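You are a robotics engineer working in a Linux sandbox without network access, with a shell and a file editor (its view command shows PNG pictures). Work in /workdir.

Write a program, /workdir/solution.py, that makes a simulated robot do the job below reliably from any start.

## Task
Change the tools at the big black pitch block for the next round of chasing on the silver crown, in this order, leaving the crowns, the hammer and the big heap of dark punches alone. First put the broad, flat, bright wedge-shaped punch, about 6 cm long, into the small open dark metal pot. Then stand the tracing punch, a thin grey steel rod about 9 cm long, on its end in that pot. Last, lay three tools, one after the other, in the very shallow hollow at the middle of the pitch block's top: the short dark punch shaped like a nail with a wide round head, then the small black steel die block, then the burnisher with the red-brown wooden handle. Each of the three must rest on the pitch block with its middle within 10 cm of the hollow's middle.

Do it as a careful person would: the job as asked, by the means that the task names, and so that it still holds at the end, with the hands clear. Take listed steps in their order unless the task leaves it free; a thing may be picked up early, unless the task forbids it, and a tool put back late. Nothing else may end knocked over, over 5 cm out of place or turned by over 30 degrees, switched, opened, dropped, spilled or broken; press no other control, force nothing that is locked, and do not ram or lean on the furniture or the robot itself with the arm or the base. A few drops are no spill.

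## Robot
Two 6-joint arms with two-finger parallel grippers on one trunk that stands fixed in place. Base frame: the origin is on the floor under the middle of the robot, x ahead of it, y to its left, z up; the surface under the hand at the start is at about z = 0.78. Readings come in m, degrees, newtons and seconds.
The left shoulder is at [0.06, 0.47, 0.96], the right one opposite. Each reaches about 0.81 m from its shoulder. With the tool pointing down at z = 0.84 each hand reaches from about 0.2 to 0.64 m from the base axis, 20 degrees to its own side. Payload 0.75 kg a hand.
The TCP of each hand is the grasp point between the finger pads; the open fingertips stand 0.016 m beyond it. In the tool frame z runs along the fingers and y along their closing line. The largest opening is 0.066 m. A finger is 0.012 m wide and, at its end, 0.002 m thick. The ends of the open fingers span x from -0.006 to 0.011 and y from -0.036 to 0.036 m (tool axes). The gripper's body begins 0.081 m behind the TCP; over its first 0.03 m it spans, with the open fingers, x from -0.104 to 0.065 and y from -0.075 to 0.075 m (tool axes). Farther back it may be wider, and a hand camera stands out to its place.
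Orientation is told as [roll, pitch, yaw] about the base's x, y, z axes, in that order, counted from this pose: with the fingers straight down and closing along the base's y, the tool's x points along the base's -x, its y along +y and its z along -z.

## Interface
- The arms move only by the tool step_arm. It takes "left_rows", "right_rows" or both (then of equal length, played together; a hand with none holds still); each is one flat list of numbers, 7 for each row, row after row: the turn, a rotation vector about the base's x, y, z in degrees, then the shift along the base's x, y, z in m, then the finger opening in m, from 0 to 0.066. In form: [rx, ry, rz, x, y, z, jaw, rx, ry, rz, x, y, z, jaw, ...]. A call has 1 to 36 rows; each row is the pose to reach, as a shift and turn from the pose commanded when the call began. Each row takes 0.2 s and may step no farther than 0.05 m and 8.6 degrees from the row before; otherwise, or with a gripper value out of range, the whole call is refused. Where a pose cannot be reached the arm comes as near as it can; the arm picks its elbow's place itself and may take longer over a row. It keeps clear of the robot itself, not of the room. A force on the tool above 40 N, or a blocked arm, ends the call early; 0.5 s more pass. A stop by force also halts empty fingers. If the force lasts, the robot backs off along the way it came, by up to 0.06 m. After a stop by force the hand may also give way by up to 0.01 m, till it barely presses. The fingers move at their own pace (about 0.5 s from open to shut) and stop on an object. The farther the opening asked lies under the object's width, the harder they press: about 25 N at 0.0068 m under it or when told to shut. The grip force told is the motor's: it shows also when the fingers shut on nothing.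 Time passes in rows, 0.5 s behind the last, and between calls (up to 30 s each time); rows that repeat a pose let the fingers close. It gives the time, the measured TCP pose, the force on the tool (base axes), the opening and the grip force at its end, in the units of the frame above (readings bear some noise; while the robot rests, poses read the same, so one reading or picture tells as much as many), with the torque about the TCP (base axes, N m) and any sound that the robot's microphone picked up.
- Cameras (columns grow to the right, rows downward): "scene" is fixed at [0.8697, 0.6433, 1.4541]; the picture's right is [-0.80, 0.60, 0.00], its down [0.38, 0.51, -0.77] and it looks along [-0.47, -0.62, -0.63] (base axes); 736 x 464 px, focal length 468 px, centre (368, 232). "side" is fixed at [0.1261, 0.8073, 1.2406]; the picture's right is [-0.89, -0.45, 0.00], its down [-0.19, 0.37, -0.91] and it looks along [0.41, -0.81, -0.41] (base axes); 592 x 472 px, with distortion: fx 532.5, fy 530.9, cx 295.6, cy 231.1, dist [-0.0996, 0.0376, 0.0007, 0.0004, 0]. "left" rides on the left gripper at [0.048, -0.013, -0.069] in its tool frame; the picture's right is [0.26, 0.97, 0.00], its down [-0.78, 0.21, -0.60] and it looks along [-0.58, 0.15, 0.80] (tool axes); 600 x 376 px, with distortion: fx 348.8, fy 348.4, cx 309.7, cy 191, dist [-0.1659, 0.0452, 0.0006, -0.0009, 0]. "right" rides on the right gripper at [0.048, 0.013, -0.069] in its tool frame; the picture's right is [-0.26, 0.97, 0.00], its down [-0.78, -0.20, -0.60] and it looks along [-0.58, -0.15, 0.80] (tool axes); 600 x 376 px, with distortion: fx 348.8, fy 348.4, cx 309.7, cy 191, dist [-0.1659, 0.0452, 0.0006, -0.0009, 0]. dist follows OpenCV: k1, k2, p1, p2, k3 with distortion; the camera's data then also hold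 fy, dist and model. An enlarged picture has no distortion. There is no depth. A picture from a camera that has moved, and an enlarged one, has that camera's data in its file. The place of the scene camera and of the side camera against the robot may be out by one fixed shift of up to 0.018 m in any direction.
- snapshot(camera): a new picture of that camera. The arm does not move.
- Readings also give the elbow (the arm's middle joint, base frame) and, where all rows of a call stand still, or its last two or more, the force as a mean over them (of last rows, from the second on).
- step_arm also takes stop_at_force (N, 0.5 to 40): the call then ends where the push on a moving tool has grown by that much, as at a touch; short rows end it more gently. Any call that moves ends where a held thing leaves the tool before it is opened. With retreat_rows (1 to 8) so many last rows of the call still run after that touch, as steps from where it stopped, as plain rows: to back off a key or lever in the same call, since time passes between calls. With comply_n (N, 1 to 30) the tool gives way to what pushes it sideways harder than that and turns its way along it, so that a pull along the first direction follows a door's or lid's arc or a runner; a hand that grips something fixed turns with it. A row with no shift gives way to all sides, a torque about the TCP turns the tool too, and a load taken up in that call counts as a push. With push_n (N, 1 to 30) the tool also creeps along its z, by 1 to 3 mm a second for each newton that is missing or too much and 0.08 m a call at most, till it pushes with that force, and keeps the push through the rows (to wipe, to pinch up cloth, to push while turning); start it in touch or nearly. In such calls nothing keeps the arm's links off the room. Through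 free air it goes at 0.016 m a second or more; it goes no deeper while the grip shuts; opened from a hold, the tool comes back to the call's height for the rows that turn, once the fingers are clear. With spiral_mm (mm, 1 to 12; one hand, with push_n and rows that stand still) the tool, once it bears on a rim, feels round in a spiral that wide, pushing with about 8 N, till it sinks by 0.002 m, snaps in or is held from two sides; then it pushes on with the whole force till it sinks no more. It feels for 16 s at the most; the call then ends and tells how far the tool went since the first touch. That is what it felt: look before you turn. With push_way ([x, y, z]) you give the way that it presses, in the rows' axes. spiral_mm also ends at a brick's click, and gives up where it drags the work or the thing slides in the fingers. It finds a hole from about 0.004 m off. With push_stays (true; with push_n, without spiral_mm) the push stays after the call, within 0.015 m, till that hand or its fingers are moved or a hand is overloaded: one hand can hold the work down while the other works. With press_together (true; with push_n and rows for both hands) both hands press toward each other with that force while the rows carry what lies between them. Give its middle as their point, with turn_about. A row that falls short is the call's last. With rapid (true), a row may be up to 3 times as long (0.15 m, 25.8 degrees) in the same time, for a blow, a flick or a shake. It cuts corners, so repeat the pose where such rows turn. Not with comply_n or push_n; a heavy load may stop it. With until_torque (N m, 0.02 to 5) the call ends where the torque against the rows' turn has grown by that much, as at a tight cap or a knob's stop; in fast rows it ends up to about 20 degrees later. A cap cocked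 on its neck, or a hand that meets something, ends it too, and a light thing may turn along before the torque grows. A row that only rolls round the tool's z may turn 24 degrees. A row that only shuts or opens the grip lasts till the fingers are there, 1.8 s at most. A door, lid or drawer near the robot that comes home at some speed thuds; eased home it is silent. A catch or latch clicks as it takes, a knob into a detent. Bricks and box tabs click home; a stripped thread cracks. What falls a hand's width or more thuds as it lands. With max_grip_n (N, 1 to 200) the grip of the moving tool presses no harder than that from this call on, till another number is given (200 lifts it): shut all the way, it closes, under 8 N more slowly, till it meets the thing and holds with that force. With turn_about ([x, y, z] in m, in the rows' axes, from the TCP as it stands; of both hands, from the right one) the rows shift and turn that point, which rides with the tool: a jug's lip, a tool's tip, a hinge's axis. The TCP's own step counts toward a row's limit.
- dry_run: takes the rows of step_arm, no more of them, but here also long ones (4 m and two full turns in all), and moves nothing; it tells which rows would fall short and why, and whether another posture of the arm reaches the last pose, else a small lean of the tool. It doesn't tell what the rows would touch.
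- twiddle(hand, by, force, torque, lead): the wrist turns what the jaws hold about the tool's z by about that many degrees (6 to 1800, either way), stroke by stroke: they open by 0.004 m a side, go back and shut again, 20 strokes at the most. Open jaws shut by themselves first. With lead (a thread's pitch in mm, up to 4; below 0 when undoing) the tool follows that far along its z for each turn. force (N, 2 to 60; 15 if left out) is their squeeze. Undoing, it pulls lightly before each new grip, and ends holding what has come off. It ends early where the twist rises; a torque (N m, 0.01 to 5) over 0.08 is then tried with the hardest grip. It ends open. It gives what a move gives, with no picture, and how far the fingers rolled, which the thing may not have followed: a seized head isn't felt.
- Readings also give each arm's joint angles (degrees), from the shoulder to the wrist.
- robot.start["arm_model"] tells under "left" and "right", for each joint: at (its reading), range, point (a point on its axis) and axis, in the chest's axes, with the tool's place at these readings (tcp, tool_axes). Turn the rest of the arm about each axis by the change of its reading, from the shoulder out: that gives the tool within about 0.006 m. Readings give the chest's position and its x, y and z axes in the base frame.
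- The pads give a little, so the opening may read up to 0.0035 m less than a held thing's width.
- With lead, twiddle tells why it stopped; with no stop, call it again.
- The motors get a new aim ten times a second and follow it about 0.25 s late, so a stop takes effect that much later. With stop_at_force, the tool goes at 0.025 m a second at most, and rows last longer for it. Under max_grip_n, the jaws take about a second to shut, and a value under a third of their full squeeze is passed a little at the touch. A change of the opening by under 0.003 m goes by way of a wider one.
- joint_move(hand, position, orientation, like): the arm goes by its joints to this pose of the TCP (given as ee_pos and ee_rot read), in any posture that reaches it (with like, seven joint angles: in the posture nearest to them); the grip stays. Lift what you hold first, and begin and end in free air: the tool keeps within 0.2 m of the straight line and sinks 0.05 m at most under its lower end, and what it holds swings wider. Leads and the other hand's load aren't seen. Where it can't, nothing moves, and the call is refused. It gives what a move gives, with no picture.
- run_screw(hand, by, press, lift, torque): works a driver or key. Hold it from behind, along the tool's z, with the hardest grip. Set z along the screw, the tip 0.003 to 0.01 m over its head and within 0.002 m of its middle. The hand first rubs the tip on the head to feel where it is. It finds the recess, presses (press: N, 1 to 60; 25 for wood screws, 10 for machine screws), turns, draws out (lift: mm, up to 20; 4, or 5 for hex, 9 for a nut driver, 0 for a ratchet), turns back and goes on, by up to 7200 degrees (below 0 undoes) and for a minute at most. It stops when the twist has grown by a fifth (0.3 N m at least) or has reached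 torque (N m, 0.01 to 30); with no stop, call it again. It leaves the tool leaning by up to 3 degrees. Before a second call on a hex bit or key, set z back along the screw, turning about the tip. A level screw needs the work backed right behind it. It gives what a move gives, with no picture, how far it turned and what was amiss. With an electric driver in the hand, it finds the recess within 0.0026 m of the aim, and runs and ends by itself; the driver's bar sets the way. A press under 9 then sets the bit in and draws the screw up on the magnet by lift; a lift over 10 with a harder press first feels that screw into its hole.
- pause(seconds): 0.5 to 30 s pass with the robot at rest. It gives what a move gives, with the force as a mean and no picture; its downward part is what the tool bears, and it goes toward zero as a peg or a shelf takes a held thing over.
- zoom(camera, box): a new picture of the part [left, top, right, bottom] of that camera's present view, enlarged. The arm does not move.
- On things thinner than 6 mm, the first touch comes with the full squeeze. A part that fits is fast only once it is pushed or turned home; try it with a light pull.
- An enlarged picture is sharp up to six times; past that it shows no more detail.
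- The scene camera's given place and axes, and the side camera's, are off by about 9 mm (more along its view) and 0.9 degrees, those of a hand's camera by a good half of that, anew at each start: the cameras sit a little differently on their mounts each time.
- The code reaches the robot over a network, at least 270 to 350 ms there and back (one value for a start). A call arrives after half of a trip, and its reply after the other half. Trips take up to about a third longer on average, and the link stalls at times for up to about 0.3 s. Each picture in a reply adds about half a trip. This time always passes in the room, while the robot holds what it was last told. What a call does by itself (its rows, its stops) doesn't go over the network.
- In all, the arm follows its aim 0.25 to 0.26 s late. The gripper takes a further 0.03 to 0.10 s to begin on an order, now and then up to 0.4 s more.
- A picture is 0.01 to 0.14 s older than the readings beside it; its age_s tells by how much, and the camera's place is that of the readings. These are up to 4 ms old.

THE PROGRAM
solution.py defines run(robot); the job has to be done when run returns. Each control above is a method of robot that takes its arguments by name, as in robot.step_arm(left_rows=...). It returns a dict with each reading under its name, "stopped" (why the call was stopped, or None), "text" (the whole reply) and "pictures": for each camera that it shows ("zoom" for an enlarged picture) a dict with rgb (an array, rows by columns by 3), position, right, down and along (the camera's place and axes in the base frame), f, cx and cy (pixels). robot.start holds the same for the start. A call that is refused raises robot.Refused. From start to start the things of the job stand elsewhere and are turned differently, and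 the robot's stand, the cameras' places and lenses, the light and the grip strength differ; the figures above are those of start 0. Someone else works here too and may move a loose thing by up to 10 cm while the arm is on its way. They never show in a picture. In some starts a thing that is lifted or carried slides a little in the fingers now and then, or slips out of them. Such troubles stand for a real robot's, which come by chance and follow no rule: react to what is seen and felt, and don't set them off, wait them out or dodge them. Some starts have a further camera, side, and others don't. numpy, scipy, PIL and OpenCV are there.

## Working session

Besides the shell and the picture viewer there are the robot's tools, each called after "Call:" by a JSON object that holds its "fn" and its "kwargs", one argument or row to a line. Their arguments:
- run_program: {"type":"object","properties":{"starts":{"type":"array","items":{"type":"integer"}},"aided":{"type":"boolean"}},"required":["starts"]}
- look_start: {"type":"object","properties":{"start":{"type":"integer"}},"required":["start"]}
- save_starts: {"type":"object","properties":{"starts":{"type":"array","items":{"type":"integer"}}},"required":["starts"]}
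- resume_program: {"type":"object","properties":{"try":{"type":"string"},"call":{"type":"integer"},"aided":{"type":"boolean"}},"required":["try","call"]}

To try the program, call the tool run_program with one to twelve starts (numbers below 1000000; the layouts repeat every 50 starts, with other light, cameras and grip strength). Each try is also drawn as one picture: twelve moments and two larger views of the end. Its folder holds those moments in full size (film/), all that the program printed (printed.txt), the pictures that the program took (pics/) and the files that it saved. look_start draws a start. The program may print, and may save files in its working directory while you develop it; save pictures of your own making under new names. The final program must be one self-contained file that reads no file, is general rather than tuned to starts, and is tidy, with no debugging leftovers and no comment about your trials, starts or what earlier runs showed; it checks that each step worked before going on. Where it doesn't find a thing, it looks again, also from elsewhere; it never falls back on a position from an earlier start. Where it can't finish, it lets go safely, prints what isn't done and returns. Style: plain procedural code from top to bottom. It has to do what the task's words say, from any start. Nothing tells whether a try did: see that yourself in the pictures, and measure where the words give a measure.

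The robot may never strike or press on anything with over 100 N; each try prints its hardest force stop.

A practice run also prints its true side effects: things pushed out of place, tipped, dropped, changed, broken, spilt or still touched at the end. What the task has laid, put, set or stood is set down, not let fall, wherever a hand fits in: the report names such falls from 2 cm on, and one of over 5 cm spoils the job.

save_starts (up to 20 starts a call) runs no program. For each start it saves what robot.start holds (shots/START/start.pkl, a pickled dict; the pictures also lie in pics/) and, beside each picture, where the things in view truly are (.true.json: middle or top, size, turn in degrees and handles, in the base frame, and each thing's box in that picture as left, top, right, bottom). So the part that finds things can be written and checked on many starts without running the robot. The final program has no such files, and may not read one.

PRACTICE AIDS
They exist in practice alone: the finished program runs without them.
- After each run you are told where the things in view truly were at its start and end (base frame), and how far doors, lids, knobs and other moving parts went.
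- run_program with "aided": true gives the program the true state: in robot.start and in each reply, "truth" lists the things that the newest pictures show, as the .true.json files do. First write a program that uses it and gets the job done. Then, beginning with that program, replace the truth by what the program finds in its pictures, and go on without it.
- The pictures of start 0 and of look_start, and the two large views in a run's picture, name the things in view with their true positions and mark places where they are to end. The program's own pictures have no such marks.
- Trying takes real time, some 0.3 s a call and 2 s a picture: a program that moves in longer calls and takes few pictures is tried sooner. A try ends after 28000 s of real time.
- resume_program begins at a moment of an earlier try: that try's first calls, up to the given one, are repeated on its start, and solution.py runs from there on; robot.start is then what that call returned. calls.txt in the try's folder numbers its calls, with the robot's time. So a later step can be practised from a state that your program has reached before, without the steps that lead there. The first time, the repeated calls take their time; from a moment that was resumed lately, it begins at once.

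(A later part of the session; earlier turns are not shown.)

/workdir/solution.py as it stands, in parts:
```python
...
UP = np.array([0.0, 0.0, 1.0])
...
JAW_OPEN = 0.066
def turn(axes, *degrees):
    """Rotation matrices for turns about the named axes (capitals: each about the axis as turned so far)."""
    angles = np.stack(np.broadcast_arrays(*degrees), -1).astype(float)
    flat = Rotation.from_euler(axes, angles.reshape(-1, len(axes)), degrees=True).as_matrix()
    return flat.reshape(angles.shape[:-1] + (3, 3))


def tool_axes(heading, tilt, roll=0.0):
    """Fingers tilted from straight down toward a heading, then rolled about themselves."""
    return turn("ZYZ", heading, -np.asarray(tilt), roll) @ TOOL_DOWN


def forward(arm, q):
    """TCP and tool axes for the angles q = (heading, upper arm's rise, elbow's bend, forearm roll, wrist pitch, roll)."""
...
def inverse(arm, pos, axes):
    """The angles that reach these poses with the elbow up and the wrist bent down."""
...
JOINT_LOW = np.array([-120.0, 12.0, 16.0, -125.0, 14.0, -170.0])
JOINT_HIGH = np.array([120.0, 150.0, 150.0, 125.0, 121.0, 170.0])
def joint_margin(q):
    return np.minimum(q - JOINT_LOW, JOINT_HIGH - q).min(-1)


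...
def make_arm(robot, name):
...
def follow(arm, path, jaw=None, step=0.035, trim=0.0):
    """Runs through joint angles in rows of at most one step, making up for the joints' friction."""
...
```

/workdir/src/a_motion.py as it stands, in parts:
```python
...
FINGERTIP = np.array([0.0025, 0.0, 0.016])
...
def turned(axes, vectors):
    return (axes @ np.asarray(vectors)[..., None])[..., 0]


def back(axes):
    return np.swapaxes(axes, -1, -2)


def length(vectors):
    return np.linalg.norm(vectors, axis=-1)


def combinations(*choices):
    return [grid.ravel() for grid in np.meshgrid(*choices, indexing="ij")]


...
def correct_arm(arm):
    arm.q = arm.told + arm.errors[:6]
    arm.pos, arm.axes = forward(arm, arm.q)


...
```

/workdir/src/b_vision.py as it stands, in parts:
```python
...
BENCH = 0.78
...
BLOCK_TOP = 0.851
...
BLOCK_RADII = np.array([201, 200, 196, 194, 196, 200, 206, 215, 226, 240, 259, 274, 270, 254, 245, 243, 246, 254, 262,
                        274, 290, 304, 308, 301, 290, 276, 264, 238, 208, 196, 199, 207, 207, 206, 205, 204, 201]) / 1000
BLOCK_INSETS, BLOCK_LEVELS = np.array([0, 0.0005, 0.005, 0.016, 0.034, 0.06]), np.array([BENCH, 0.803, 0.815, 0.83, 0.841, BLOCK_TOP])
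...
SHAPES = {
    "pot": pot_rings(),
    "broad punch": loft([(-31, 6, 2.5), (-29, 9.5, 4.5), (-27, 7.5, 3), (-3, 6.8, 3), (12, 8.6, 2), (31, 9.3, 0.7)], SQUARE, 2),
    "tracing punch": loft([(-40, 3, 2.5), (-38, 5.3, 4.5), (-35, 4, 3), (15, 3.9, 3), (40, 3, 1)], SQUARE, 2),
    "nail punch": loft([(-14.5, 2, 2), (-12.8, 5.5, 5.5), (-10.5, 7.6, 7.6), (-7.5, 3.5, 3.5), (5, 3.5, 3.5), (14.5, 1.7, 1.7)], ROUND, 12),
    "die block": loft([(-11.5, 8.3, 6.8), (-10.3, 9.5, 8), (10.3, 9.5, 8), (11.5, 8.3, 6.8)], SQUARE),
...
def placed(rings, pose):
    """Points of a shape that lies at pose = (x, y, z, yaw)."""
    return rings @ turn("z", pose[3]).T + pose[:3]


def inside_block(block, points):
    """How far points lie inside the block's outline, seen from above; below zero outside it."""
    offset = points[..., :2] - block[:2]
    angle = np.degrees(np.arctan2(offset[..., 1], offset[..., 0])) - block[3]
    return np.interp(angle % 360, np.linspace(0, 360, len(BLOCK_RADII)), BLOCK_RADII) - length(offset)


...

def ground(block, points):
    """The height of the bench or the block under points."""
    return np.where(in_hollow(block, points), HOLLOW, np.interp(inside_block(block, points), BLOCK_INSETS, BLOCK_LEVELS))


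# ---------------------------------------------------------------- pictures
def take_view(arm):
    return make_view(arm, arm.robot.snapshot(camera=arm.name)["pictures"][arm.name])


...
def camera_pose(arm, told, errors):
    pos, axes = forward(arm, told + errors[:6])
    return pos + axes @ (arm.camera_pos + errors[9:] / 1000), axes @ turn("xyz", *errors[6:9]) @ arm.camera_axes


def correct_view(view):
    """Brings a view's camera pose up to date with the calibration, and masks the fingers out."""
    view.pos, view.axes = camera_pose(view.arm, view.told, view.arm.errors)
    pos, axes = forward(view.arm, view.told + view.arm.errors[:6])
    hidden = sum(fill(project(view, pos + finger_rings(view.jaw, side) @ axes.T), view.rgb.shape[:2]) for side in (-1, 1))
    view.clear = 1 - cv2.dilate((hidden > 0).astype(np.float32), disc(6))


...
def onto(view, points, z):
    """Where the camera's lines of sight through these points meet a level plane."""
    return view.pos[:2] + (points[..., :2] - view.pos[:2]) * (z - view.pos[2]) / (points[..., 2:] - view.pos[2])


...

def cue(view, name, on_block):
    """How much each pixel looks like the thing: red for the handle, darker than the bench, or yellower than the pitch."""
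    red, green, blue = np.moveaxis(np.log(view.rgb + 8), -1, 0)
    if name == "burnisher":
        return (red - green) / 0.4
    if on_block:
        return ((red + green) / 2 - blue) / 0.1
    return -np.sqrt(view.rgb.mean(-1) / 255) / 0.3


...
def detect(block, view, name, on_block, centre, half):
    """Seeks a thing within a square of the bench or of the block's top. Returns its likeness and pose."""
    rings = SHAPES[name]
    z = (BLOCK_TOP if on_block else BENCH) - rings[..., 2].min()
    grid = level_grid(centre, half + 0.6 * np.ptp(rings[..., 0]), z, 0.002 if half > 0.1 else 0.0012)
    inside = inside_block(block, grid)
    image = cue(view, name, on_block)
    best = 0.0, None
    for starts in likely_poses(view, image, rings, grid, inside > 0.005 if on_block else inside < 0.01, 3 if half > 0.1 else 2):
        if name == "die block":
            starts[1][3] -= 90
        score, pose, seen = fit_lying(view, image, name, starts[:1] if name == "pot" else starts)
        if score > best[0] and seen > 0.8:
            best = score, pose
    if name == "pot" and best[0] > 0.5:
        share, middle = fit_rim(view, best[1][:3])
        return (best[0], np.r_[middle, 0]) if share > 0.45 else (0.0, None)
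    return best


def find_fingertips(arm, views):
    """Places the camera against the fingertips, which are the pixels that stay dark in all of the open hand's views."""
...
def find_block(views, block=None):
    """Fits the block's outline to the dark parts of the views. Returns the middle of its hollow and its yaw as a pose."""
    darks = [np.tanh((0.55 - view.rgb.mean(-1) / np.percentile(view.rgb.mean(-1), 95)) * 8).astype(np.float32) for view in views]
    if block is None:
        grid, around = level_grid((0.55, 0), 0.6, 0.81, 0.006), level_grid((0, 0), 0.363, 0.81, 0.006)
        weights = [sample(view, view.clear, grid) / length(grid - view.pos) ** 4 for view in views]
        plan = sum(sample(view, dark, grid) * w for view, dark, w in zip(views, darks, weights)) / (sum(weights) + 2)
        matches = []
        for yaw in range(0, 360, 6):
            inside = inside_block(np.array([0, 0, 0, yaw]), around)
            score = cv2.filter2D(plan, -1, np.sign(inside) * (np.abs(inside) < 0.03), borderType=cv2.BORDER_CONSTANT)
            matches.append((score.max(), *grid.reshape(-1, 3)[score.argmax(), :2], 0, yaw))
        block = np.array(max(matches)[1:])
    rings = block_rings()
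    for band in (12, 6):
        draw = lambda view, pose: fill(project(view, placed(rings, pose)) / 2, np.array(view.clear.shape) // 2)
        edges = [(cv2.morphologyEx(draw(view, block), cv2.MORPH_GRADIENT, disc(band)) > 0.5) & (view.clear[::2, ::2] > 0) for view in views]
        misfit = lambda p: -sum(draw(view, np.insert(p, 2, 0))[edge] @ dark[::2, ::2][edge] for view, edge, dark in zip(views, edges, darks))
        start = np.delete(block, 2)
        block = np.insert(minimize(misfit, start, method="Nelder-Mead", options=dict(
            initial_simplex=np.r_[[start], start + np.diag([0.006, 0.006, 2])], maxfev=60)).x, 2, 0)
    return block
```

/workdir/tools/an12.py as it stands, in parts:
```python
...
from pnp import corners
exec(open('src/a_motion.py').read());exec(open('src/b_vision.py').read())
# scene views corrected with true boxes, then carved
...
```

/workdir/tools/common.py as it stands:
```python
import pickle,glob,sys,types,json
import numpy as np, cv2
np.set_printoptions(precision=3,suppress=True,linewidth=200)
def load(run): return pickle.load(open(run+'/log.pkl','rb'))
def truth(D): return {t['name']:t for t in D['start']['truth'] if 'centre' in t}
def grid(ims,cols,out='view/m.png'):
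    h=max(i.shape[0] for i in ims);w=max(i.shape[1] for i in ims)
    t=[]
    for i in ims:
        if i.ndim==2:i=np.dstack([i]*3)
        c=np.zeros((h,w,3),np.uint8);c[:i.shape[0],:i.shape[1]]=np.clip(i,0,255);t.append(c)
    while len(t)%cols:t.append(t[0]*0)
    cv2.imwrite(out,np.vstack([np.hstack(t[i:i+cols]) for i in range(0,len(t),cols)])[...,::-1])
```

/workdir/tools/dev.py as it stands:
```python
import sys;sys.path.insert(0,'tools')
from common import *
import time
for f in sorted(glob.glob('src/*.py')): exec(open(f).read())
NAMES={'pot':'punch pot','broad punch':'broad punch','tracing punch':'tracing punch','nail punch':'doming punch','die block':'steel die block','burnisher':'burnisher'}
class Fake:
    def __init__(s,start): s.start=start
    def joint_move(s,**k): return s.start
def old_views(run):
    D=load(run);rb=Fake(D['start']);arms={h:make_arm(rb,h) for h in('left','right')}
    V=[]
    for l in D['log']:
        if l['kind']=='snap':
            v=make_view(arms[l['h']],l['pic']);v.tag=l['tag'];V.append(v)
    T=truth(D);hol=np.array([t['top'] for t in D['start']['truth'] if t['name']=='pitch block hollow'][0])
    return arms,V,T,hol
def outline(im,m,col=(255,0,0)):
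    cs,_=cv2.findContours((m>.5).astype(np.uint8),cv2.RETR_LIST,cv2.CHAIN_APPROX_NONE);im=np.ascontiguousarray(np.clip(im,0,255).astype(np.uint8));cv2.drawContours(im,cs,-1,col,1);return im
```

View /workdir/view/m.png

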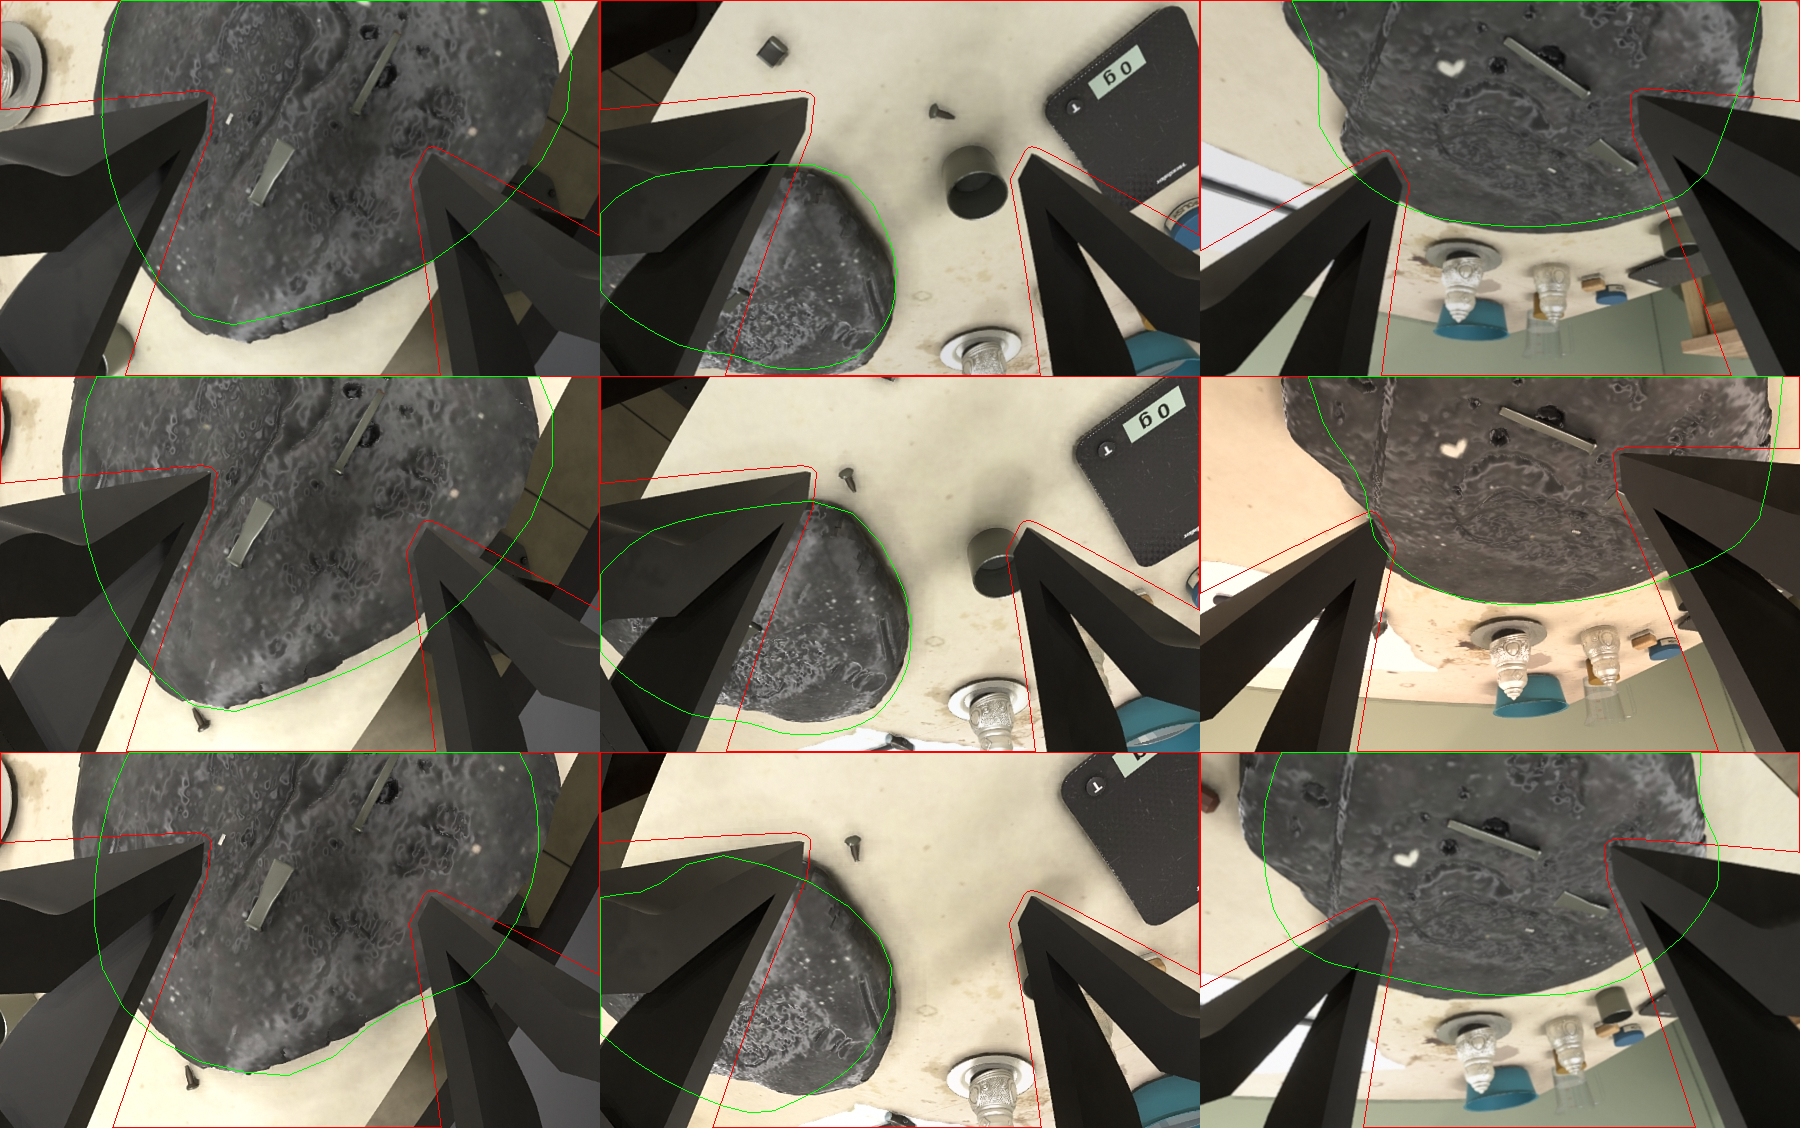

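```bash
cd /workdir; python - <<'E'
s=open('src/b_vision.py').read()
s=s.replace('''    return -np.sqrt(view.rgb.mean(-1) / 255) / 0.3
''','''    return -np.maximum(lightness(view), 0.42) / 0.5
''')
s=s.replace('''def cue(view, name, on_block):''','''def lightness(view):
    """Brightness as a share of the bench's."""
    grey = view.rgb.mean(-1)
    return grey / max(float(np.percentile(grey, 95)), 140.0)


def cue(view, name, on_block):''')
s=s.replace('''    darks = [np.tanh((0.55 - view.rgb.mean(-1) / np.percentile(view.rgb.mean(-1), 95)) * 8).astype(np.float32) for view in views]''','''    darks = [np.tanh((0.55 - lightness(view)) * 8) for view in views]''')
s=s.replace('''    inside = inside_block(block, grid)
''','''    inside = -np.ones(grid.shape[:2]) if block is None else inside_block(block, grid)
''')
s=s.replace('''def ground(block, points):
    """The height of the bench or the block under points."""
''','''def ground(block, points):
    """The height of the bench or the block under points."""
    if block is None:
        return np.full(points.shape[:-1], BENCH)
''')
open('src/b_vision.py','w').write(s)
E
cat > src/c_plan.py <<'E'


# ---------------------------------------------------------------- room for the hand

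HAND_BODY = np.transpose(combinations([-0.104, -0.05, 0.01, 0.065], [-0.075, -0.025, 0.025, 0.075], [-0.081, -0.15]))
HAND_BODY = np.r_[HAND_BODY, [[0.052, 0, -0.06]]]


def fingertip_corners(jaw):
    return FINGERTIP + np.transpose(combinations([-0.005, 0.005], [-jaw / 2 - 0.002, jaw / 2 + 0.002], [0]))


def carried(pos, axes, points):
    """Points that ride with the tool, in the base frame."""
    return pos[..., None, :] + points @ back(axes)


def held_points(held):
    return held.pos + surface_points(held.name) @ held.axes.T


def surface_points(name):
    rings = SHAPES[name]
    if name == "burnisher":
        rings = np.r_[rings, [rings[-1] * (0, 0.2, 0.2) + (0.078, 0, -0.005)]]
    steps = [np.linspace(a, b, int(length(a[0] - b[0]) / 0.008) + 2) for a, b in zip(rings[:-1, ::2], rings[1:, ::2])]
    return np.concatenate(steps).reshape(-1, 3)


def headroom(job, points):
    """How far the lowest of some points stays above the block, the pot with its punches, and flat things on the bench."""
    if job.block is None:
        return points[..., 2].min(-1) - 0.87
    roof = np.where(inside_block(job.block, points) > -0.012, 0.859, 0.802)
    if "pot" in job.things:
        roof = np.where(length(points[..., :2] - job.things["pot"].pose[:2]) < 0.055, 0.865, roof)
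    return (points[..., 2] - roof).min(-1)


def obstacles(job, near, but):
    """Points on the block's sides and on the loose things around a place."""
    angles = np.arange(0, 360, 2.0)
    radii = np.interp(angles, np.linspace(0, 360, len(BLOCK_RADII)), BLOCK_RADII)[:, None] - BLOCK_INSETS[:4]
    clouds = [placed(turn("z", angles)[:, None, :, 0] * radii[..., None] + BLOCK_LEVELS[:4, None] * UP, job.block).reshape(-1, 3), job.specks]
    clouds += [placed(surface_points(name), thing.pose) for name, thing in job.things.items() if name not in but]
    points = np.concatenate(clouds)
    return points[length(points - near) < 0.2]


def hand_gap(pos, axes, jaw, points):
    """How far the fingers and the hand's body stay from obstacle points."""
    x, y, z = np.moveaxis((points - pos[..., None, :]) @ axes, -1, 0)
    behind = FINGERTIP[2] - z
    outside = lambda *sides: length(np.maximum(np.stack(sides, -1), 0)) + np.minimum(np.max(sides, 0), 0)
    fingers = outside(-behind, np.abs(x - FINGERTIP[0]) - 0.005 - 0.25 * behind, np.abs(y) - jaw / 2 - 0.002 - 0.45 * behind, behind - 0.1)
    body = outside(z + 0.081, x - 0.065, -0.104 - x, np.abs(y) - 0.075, -0.25 - z)
    return np.minimum(fingers, body - 0.005).min(-1, initial=1.0)


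def shortfall(value, wanted, least):
    """A cost that is nil from the wanted value up, 1 at the least one, and endless below it."""
    return np.where(value < least, np.inf, (np.maximum(wanted - value, 0) / (wanted - least)) ** 2)


def reach_cost(arm, *poses):
    """The cost of some poses that follow each other closely, by the joints' room."""
    qs = np.array([inverse(arm, pos, axes) for pos, axes in poses])
    return np.where(np.ptp(qs, axis=0).max(-1) < 90, shortfall(joint_margin(qs).min(0), 14, 0), np.inf)


def hand_cost(job, pos, axes, jaw, points):
    return (3 * shortfall(hand_gap(pos, axes, jaw, points), 0.018, 0.002)
            + shortfall(headroom(job, carried(pos, axes, HAND_BODY)), 0.02, 0.002))


def cheapest(costs, count):
    order = np.argsort(costs)[:count]
    return order[np.isfinite(costs[order])]


def travel(job, arm, pos, axes, jaw=None):
    """Goes up, across and down to a pose, as high as the hand and its load need."""
    points = np.r_[HAND_BODY, fingertip_corners(JAW_OPEN), held_points(arm.held) if arm.held else np.zeros((0, 3))]
    share = np.linspace(0, 1, 31)[:, None]

    def upright(at, facing):
        lift = np.clip(0.88 - carried(at, facing, points)[:, 2].min(), 0, 0.11)
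        return np.clip(inverse(arm, at + share[::5] * lift * UP, facing), JOINT_LOW - 4, JOINT_HIGH + 4)

    rise, sink = upright(arm.pos, arm.axes), upright(pos, axes)[::-1]
    for bump in range(0, 33, 2):
        across = rise[-1] + share * (sink[0] - rise[-1]) + np.sin(np.pi * share) * [0, bump, 0, 0, 0, 0]
        room = headroom(job, carried(*forward(arm, across), points))
        if room.min() >= min(room[0], room[-1], 0.025) - 0.003:
            break
    return follow(arm, np.r_[rise[1:], across[1:], sink[1:]], jaw, 0.025 if arm.held else 0.04)


def park(job, arm):
    """Takes an arm to its own side, clear of the bench and of the other arm."""
    pos = arm.shoulder + (0.27, -0.03 * arm.side, 0.08)
    if length(arm.pos - pos) > 0.03:
        travel(job, arm, pos, tool_axes(0, 10))


def free_way(job, arm):
    park(job, job.arms[arm is job.arms[0]])


def viewpoint(job, arm, target, distance, roll=None):
    """The cost and the pose of the best place from which the hand's camera looks steeply at a target."""
    outward = np.degrees(np.arctan2(*(target - arm.shoulder)[1::-1]))
    heading, tilt, rolls = combinations(outward + np.arange(-60, 61, 20), np.arange(-20, 56, 7.5), np.arange(-160, 181, 20))
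    axes = tool_axes(heading, tilt, rolls)
    sight = axes @ ((-0.28, 0.07 * arm.side, 0.96) if arm.held else (-0.47, 0.12 * arm.side, 0.87))
    pos = target - distance * sight - axes @ arm.camera_pos
    q = inverse(arm, pos, axes)
    cost = (5 * (1 + sight[:, 2]) + np.abs(q - arm.q).max(-1) / 150 + shortfall(joint_margin(q), 12, 0)
            + shortfall(headroom(job, carried(pos, axes, np.r_[HAND_BODY, fingertip_corners(JAW_OPEN)])), 0.04, 0.02)
            + shortfall(length(pos[:, :2]), 0.33, 0.27) + (0 if roll is None else np.abs(q[:, 5] - roll) / 25))
    best = np.argmin(cost)
    return cost[best], pos[best], axes[best]


def look_at(job, arm, target, distance, roll=None):
    """Takes a view of a target, from farther off where there is no room. Returns None if it is out of reach."""
    for farther in (0, 0.06, 0.14):
        cost, pos, axes = viewpoint(job, arm, np.array(target), distance + farther, roll)
        if np.isfinite(cost):
            free_way(job, arm)
            travel(job, arm, pos, axes, JAW_OPEN)
            return take_view(arm)
    return None
E
cat > src/d_scene.py <<'E'


# ---------------------------------------------------------------- where things are

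ERROR_SPREAD = np.array([1.2, 0.8, 0.9, 2.5, 1.6, 2.2, 0.5, 0.5, 0.5, 1.0, 0.7, 1.5])
SURE = 0.62


def rest_height(job, name, point):
    return float(ground(job.block, point)) - SHAPES[name][..., 2].min()


def off_sight(view, seen, point):
    """How far a point lies from the line of sight through a seen one."""
    return length(np.cross(point[:3] - view.pos, seen[:3] - view.pos)) / length(seen[:3] - view.pos)


def note(job, view, name, score, pose, gate):
    """Adds a sighting to a thing's record. A thing that is not where it was gets a new record, and True is returned."""
    thing = job.things.get(name)
    moved = thing is None or off_sight(view, pose, thing.pose) > gate
    if moved:
        z = rest_height(job, name, pose[:3])
        thing = job.things[name] = SimpleNamespace(name=name, pose=np.r_[onto(view, pose[:3], z), z, pose[3]], sightings=[])
        job.records.append(thing)
    thing.sightings.append(SimpleNamespace(view=view, score=score, place=(pose[:3] - view.pos) @ view.axes,
                                           way=turn("z", pose[3])[:, 0] @ view.axes))
    return moved


def calibrate(job):
    """Finds the errors of the arms, and the places of the things, with which all lines of sight meet."""
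    seen = [[(i, s) for i, thing in enumerate(job.records) for s in thing.sightings if s.view.arm is arm] for arm in job.arms]
    seen = [(np.array([i for i, _ in pairs], int), np.reshape([s.view.told for _, s in pairs], (-1, 6)),
             np.reshape([s.place for _, s in pairs], (-1, 3))) for pairs in seen]
    heights = np.array([rest_height(job, thing.name, thing.pose[:3]) for thing in job.records])
    doubts = np.array([0.0008 if ground(job.block, thing.pose[:3]) == BENCH else 0.005 for thing in job.records])
    usual = np.array([[-20, 70, 95, 0, 65, 0], [0, 50, 70, 0, 45, 0], [20, 70, 95, 0, 65, 0]])

    def misfit(values):
        places = values[24:].reshape(-1, 3) / 1000
        terms = [(places[:, 2] - heights) / doubts]
        for arm, errors, (index, told, local) in zip(job.arms, values[:24].reshape(2, 12), seen):
            pos, axes = camera_pose(arm, told, errors)
            expected, distance = turned(back(axes), places[index] - pos), length(local)[:, None]
            terms += [(expected[:, :2] * local[:, 2:] / expected[:, 2:] - local[:, :2]) / (0.0005 + 0.003 * distance),
                      (length(expected) / distance[:, 0] - 1) / 0.07, errors / ERROR_SPREAD,
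                      (forward(arm, usual + errors[:6])[0] - forward(arm, usual)[0]) / 0.007]
        return np.concatenate([term.ravel() for term in terms])

    values = np.concatenate([arm.errors for arm in job.arms] + [thing.pose[:3] * 1000 for thing in job.records])
    for loss in ("soft_l1", "cauchy"):
        values = least_squares(misfit, values, loss=loss, f_scale=2.0, ftol=1e-3, max_nfev=20).x
    for arm, errors in zip(job.arms, values[:24].reshape(2, 12)):
        arm.errors = errors
        correct_arm(arm)
    for thing, place in zip(job.records, values[24:].reshape(-1, 3) / 1000):
        settle_pose(thing, place)


def settle_pose(thing, place):
    """Sets a thing on its newest line of sight, with its tip the way that most sightings say."""
    ways = []
    for sighting in thing.sightings:
        pos, axes = camera_pose(sighting.view.arm, sighting.view.told, sighting.view.arm.errors)
        ways.append(axes @ sighting.way * sighting.score ** 4 / length(sighting.place))
    sight = axes @ sighting.place / length(sighting.place)
    way = ways[-1] * np.sign(np.sum(ways, 0) @ ways[-1])
    thing.pose = np.r_[pos + sight * (sight @ (place - pos)), np.degrees(np.arctan2(way[1], way[0]))]


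def seek(job, view, name, centre, half):
    """The best match of a thing in a view around a place, on the bench or on the block."""
    grounds = [False]
    if job.block is not None and name != "pot":
        inside = inside_block(job.block, np.asarray(centre))
        grounds = [on_block for on_block in (False, True) if (inside if on_block else -inside) > -half]
    return max((detect(job.block, view, name, on_block, centre, half) for on_block in grounds), key=lambda match: match[0])


def is_rather_another(job, view, name, score, pose):
    """Whether another of the tools fits that place better."""
    others = set(SHAPES) - {name, "pot", "burnisher"} - set(job.potted)
    for other in others if name not in ("pot", "burnisher") else ():
        rival, at = seek(job, view, other, pose[:2], 0.012)
        if rival > score and length(at[:2] - pose[:2]) < 0.025:
            return True
    return False


def survey(job):
    """Looks over the bench with both hands, calibrates them on what they see, and finds the block and the tools."""
    over_bench, over_block = [], []
    for arm in job.arms[::-1]:
        spots = [(0.44, -0.1, 0), (0.62, -0.1, 0), (0.55, -0.08, 80), (0.48, -0.1, 150), (0.6, -0.08, -80), (0.5, -0.08, -150)]
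        views = [look_at(job, arm, (x, arm.shoulder[1] + y * arm.side, BENCH), 0.34, roll * arm.side) for x, y, roll in spots]
        views = [view for view in views if view]
        find_fingertips(arm, views)
        over_bench += views
        spots = [(0.5, 0.04, 0.42, -150), (0.48, 0.05, 0.3, -60), (0.5, 0.0, 0.36, 20)]
        over_block += filter(None, [look_at(job, arm, (x, y * arm.side, BLOCK_TOP), far, roll * arm.side) for x, y, far, roll in spots])
    for names, on_block, views in ((("pot", "nail punch", "die block", "burnisher"), False, over_bench),
                                   (("broad punch", "tracing punch"), True, over_block)):
        for name in names:
            first_sightings(job, name, on_block, views)
        if job.records:
            calibrate(job)
        for view in over_bench + over_block:
            correct_view(view)
        job.block = find_block(over_bench + over_block, job.block)


def first_sightings(job, name, on_block, views):
    """Takes a thing's best match in any of the views, and the matches near it in the others."""
    matches = [detect(job.block, view, name, on_block, (0.55, 0 if on_block else view.arm.shoulder[1] * 0.85), 0.27) + (view,) for view in views]
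    matches = sorted((match for match in matches if match[0] > SURE), key=lambda match: -match[0])
    best = next((match for match in matches if not is_rather_another(job, match[2], name, *match[:2])), None)
    if best:
        z = rest_height(job, name, best[1][:3])
        for score, pose, view in matches:
            if length(onto(view, pose[:3], z) - onto(best[2], best[1][:3], z)) < 0.05:
                note(job, view, name, score, pose, np.inf)
E
cat > exp/e4.py <<'E'
import pickle,time
def run(robot):
    np.set_printoptions(precision=2,suppress=True,linewidth=200)
    log=[]
    snap=robot.snapshot
    class W:
        start=robot.start;Refused=robot.Refused
        def __getattr__(s,k): return getattr(robot,k)
        def snapshot(s,camera):
            r=snap(camera=camera);log.append(dict(kind='snap',h=camera,pic=r['pictures'][camera],tag=str(len(log)),truth=r.get('truth')));return r
    rb=W()
    job=SimpleNamespace(arms=[make_arm(rb,'left'),make_arm(rb,'right')],block=None,things={},records=[],potted=[],specks=np.zeros((0,3)))
    t=time.time()
    try: survey(job)
    finally: pickle.dump(dict(log=log,start={k:v for k,v in robot.start.items() if k!='text'}),open('log.pkl','wb'))
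    print(time.time()-t,job.block,[a.errors for a in job.arms])
    for n,t in job.things.items(): print(n,t.pose*[1000,1000,1000,1],[round(s.score,2) for s in t.sightings])
E
cat src/*.py exp/e4.py > solution.py
```

```text
(no output)
```

Call:
{"fn": "run_program", "kwargs": {
  "starts": [0],
  "aided": true
}}

```text
start 0: the program ran to its end; ended at 86 s after 42 calls; force stops 0; side effects: none; picture: runs/009_start0/film.png
truly, at the start (base frame, m): broad punch middle [0.48, 0.08, 0.854], turned -90.0 degrees; punch pot middle [0.586, 0.401, 0.807], turned 0.0 degrees; tracing punch middle [0.44, -0.04, 0.854], turned -90.0 degrees; punch pot top [0.586, 0.401, 0.784], turned 0.0 degrees; doming punch middle [0.51, 0.427, 0.785], turned 22.0 degrees; pitch block hollow top [0.555, 0.022, 0.842], turned 90.0 degrees; steel die block middle [0.343, 0.358, 0.788], turned -91.0 degrees; burnisher middle [0.491, -0.498, 0.788], turned -105.0 degrees; pitch block middle [0.518, 0.023, 0.819], turned 90.0 degrees; middle left upper drawer middle [0.477, -0.175, 0.637], slid to 0.0 (shut 0.0, open 0.34); far left upper drawer middle [0.477, 0.395, 0.637], slid to 0.0 (shut 0.0, open 0.34); scale tare button middle [0.594, 0.535, 0.799], slid to -0.0 (shut 0.0, open 0.002)
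truly, at the end (base frame, m): broad punch middle [0.48, 0.08, 0.854], turned -90.0 degrees; punch pot middle [0.586, 0.401, 0.807], turned 0.0 degrees; tracing punch middle [0.44, -0.04, 0.854], turned -90.0 degrees; punch pot top [0.586, 0.401, 0.784], turned 0.0 degrees; doming punch middle [0.51, 0.427, 0.785], turned 22.0 degrees; pitch block hollow top [0.555, 0.022, 0.842], turned 90.0 degrees; steel die block middle [0.343, 0.358, 0.788], turned -91.0 degrees; burnisher middle [0.491, -0.498, 0.788], turned -105.0 degrees; silver offcut middle [0.544, 0.055, 0.843], turned 90.0 degrees; pitch block middle [0.518, 0.023, 0.819], turned 90.0 degrees
truly, parts that move: middle left upper drawer slides from 0 (shut) to 340 (open) mm: 0 at the start, 0 to 0 on the way, 0 at the end; far left upper drawer slides from 0 (shut) to 340 (open) mm: 0 at the start, 0 to 0 on the way, 0 at the end; scale tare button slides from 0 (shut) to 2 (open) mm: -0 at the start, -0 to -0 on the way, -0 at the end
112.59724974632263 [ 0.56  0.02  0.   -0.95] [array([-0.6 , -0.  , -0.31,  2.65, -0.58, -1.68,  0.04,  0.04, -0.04,  0.07, -0.1 , -0.71]), array([ 0.79,  0.  , -0.03, -2.1 , -0.51, -0.36,  0.4 ,  0.16,  0.02, -0.02, -0.09, -0.04])]
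pot [589.3  403.02 835.04   1.2 ] [np.float64(0.73), np.float64(0.73), np.float64(0.73), np.float64(0.69), np.float64(0.68), np.float64(0.65)]
nail punch [512.48 428.74 785.04  22.67] [np.float64(0.76), np.float64(0.76), np.float64(0.75), np.float64(0.72), np.float64(0.66)]
die block [349.16 360.81 787.24  92.04] [np.float64(0.82), np.float64(0.79), np.float64(0.77), np.float64(0.76)]
burnisher [ 499.43 -493.66  787.46 -104.06] [np.float64(0.82), np.float64(0.82), np.float64(0.82), np.float64(0.81)]
broad punch [483.77  83.21 855.7  -87.6 ] [np.float64(0.83), np.float64(0.76), np.float64(0.73), np.float64(0.71)]
tracing punch [443.67 -38.37 855.46 -90.03] [np.float64(0.86), np.float64(0.84), np.float64(0.78), np.float64(0.66)]
```

```bash
cd /workdir; d=$(ls -d runs/*_start0 | tail -1); cat $d/printed.txt; python - <<E
exec(open('tools/dev.py').read())
D=load('$d');grid([cv2.resize(l['pic']['rgb'],(360,226),interpolation=cv2.INTER_AREA) for l in D['log']],5)
E
```

```text
112.59724974632263 [ 0.56  0.02  0.   -0.95] [array([-0.6 , -0.  , -0.31,  2.65, -0.58, -1.68,  0.04,  0.04, -0.04,  0.07, -0.1 , -0.71]), array([ 0.79,  0.  , -0.03, -2.1 , -0.51, -0.36,  0.4 ,  0.16,  0.02, -0.02, -0.09, -0.04])]
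pot [589.3  403.02 835.04   1.2 ] [np.float64(0.73), np.float64(0.73), np.float64(0.73), np.float64(0.69), np.float64(0.68), np.float64(0.65)]
nail punch [512.48 428.74 785.04  22.67] [np.float64(0.76), np.float64(0.76), np.float64(0.75), np.float64(0.72), np.float64(0.66)]
die block [349.16 360.81 787.24  92.04] [np.float64(0.82), np.float64(0.79), np.float64(0.77), np.float64(0.76)]
burnisher [ 499.43 -493.66  787.46 -104.06] [np.float64(0.82), np.float64(0.82), np.float64(0.82), np.float64(0.81)]
broad punch [483.77  83.21 855.7  -87.6 ] [np.float64(0.83), np.float64(0.76), np.float64(0.73), np.float64(0.71)]
tracing punch [443.67 -38.37 855.46 -90.03] [np.float64(0.86), np.float64(0.84), np.float64(0.78), np.float64(0.66)]
```

View /workdir/view/m.png

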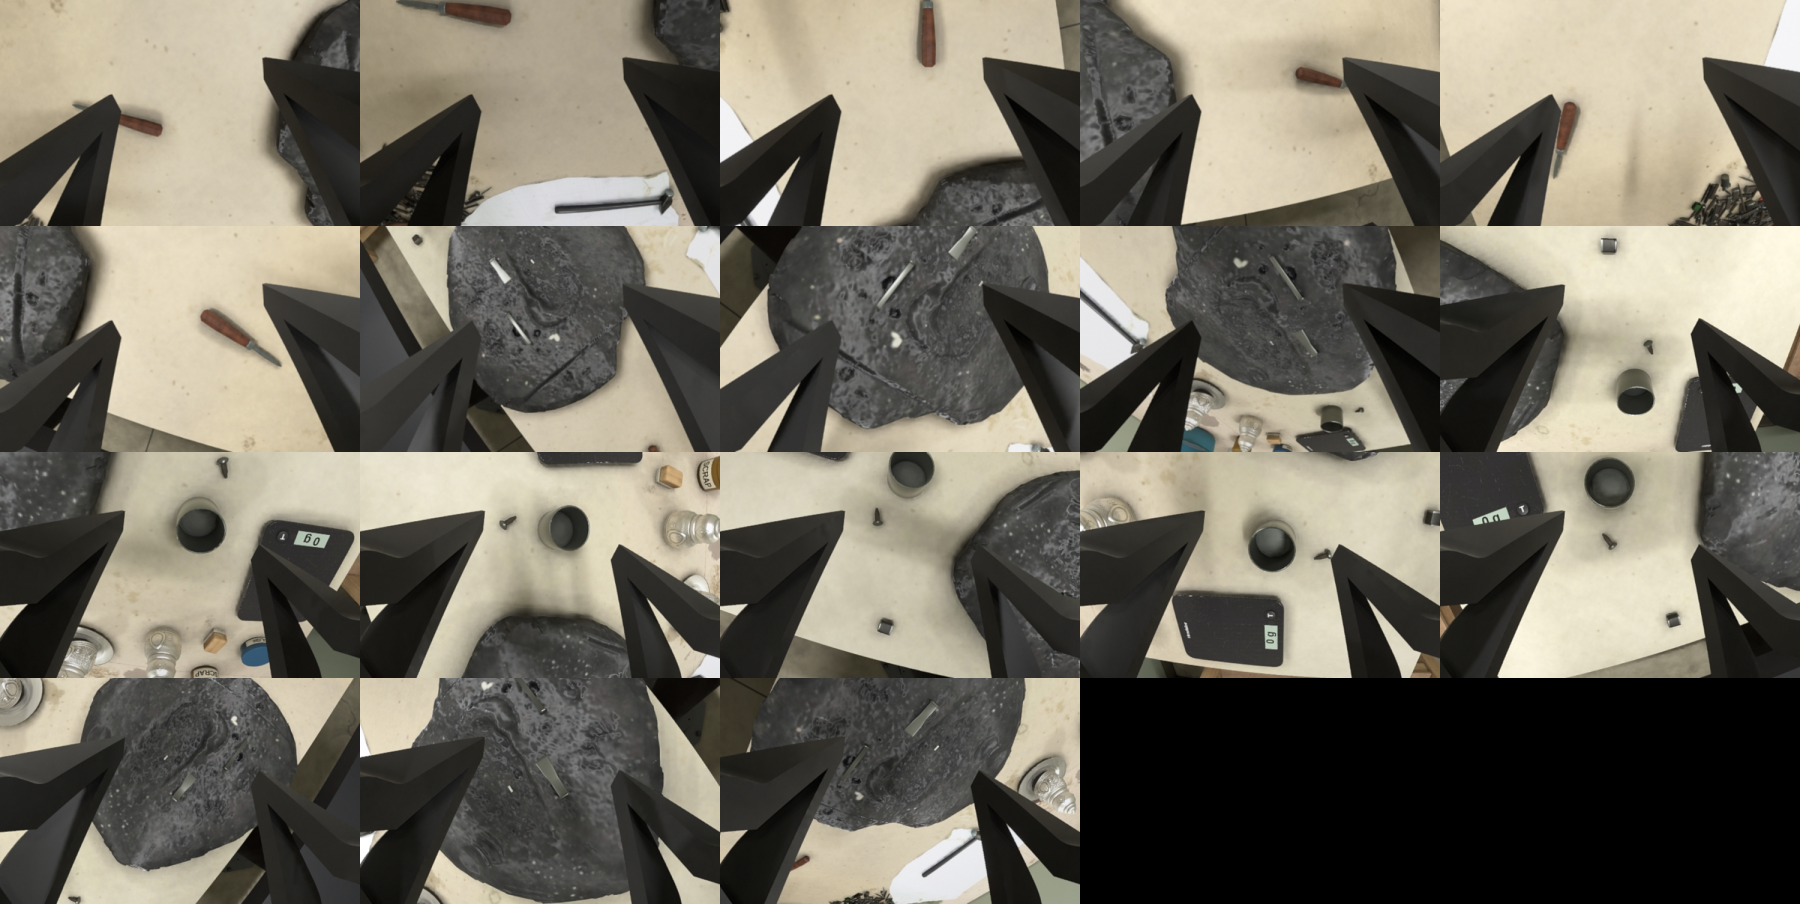

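```bash
cd /workdir
sed -i 's/^    try: survey(job)/    global first_sightings,find_block\n    first_sightings=lambda *a:None;find_block=lambda *a:None\n    try: survey(job)/' exp/e4.py; cat src/*.py exp/e4.py > solution.py
```

```text
(no output)
```

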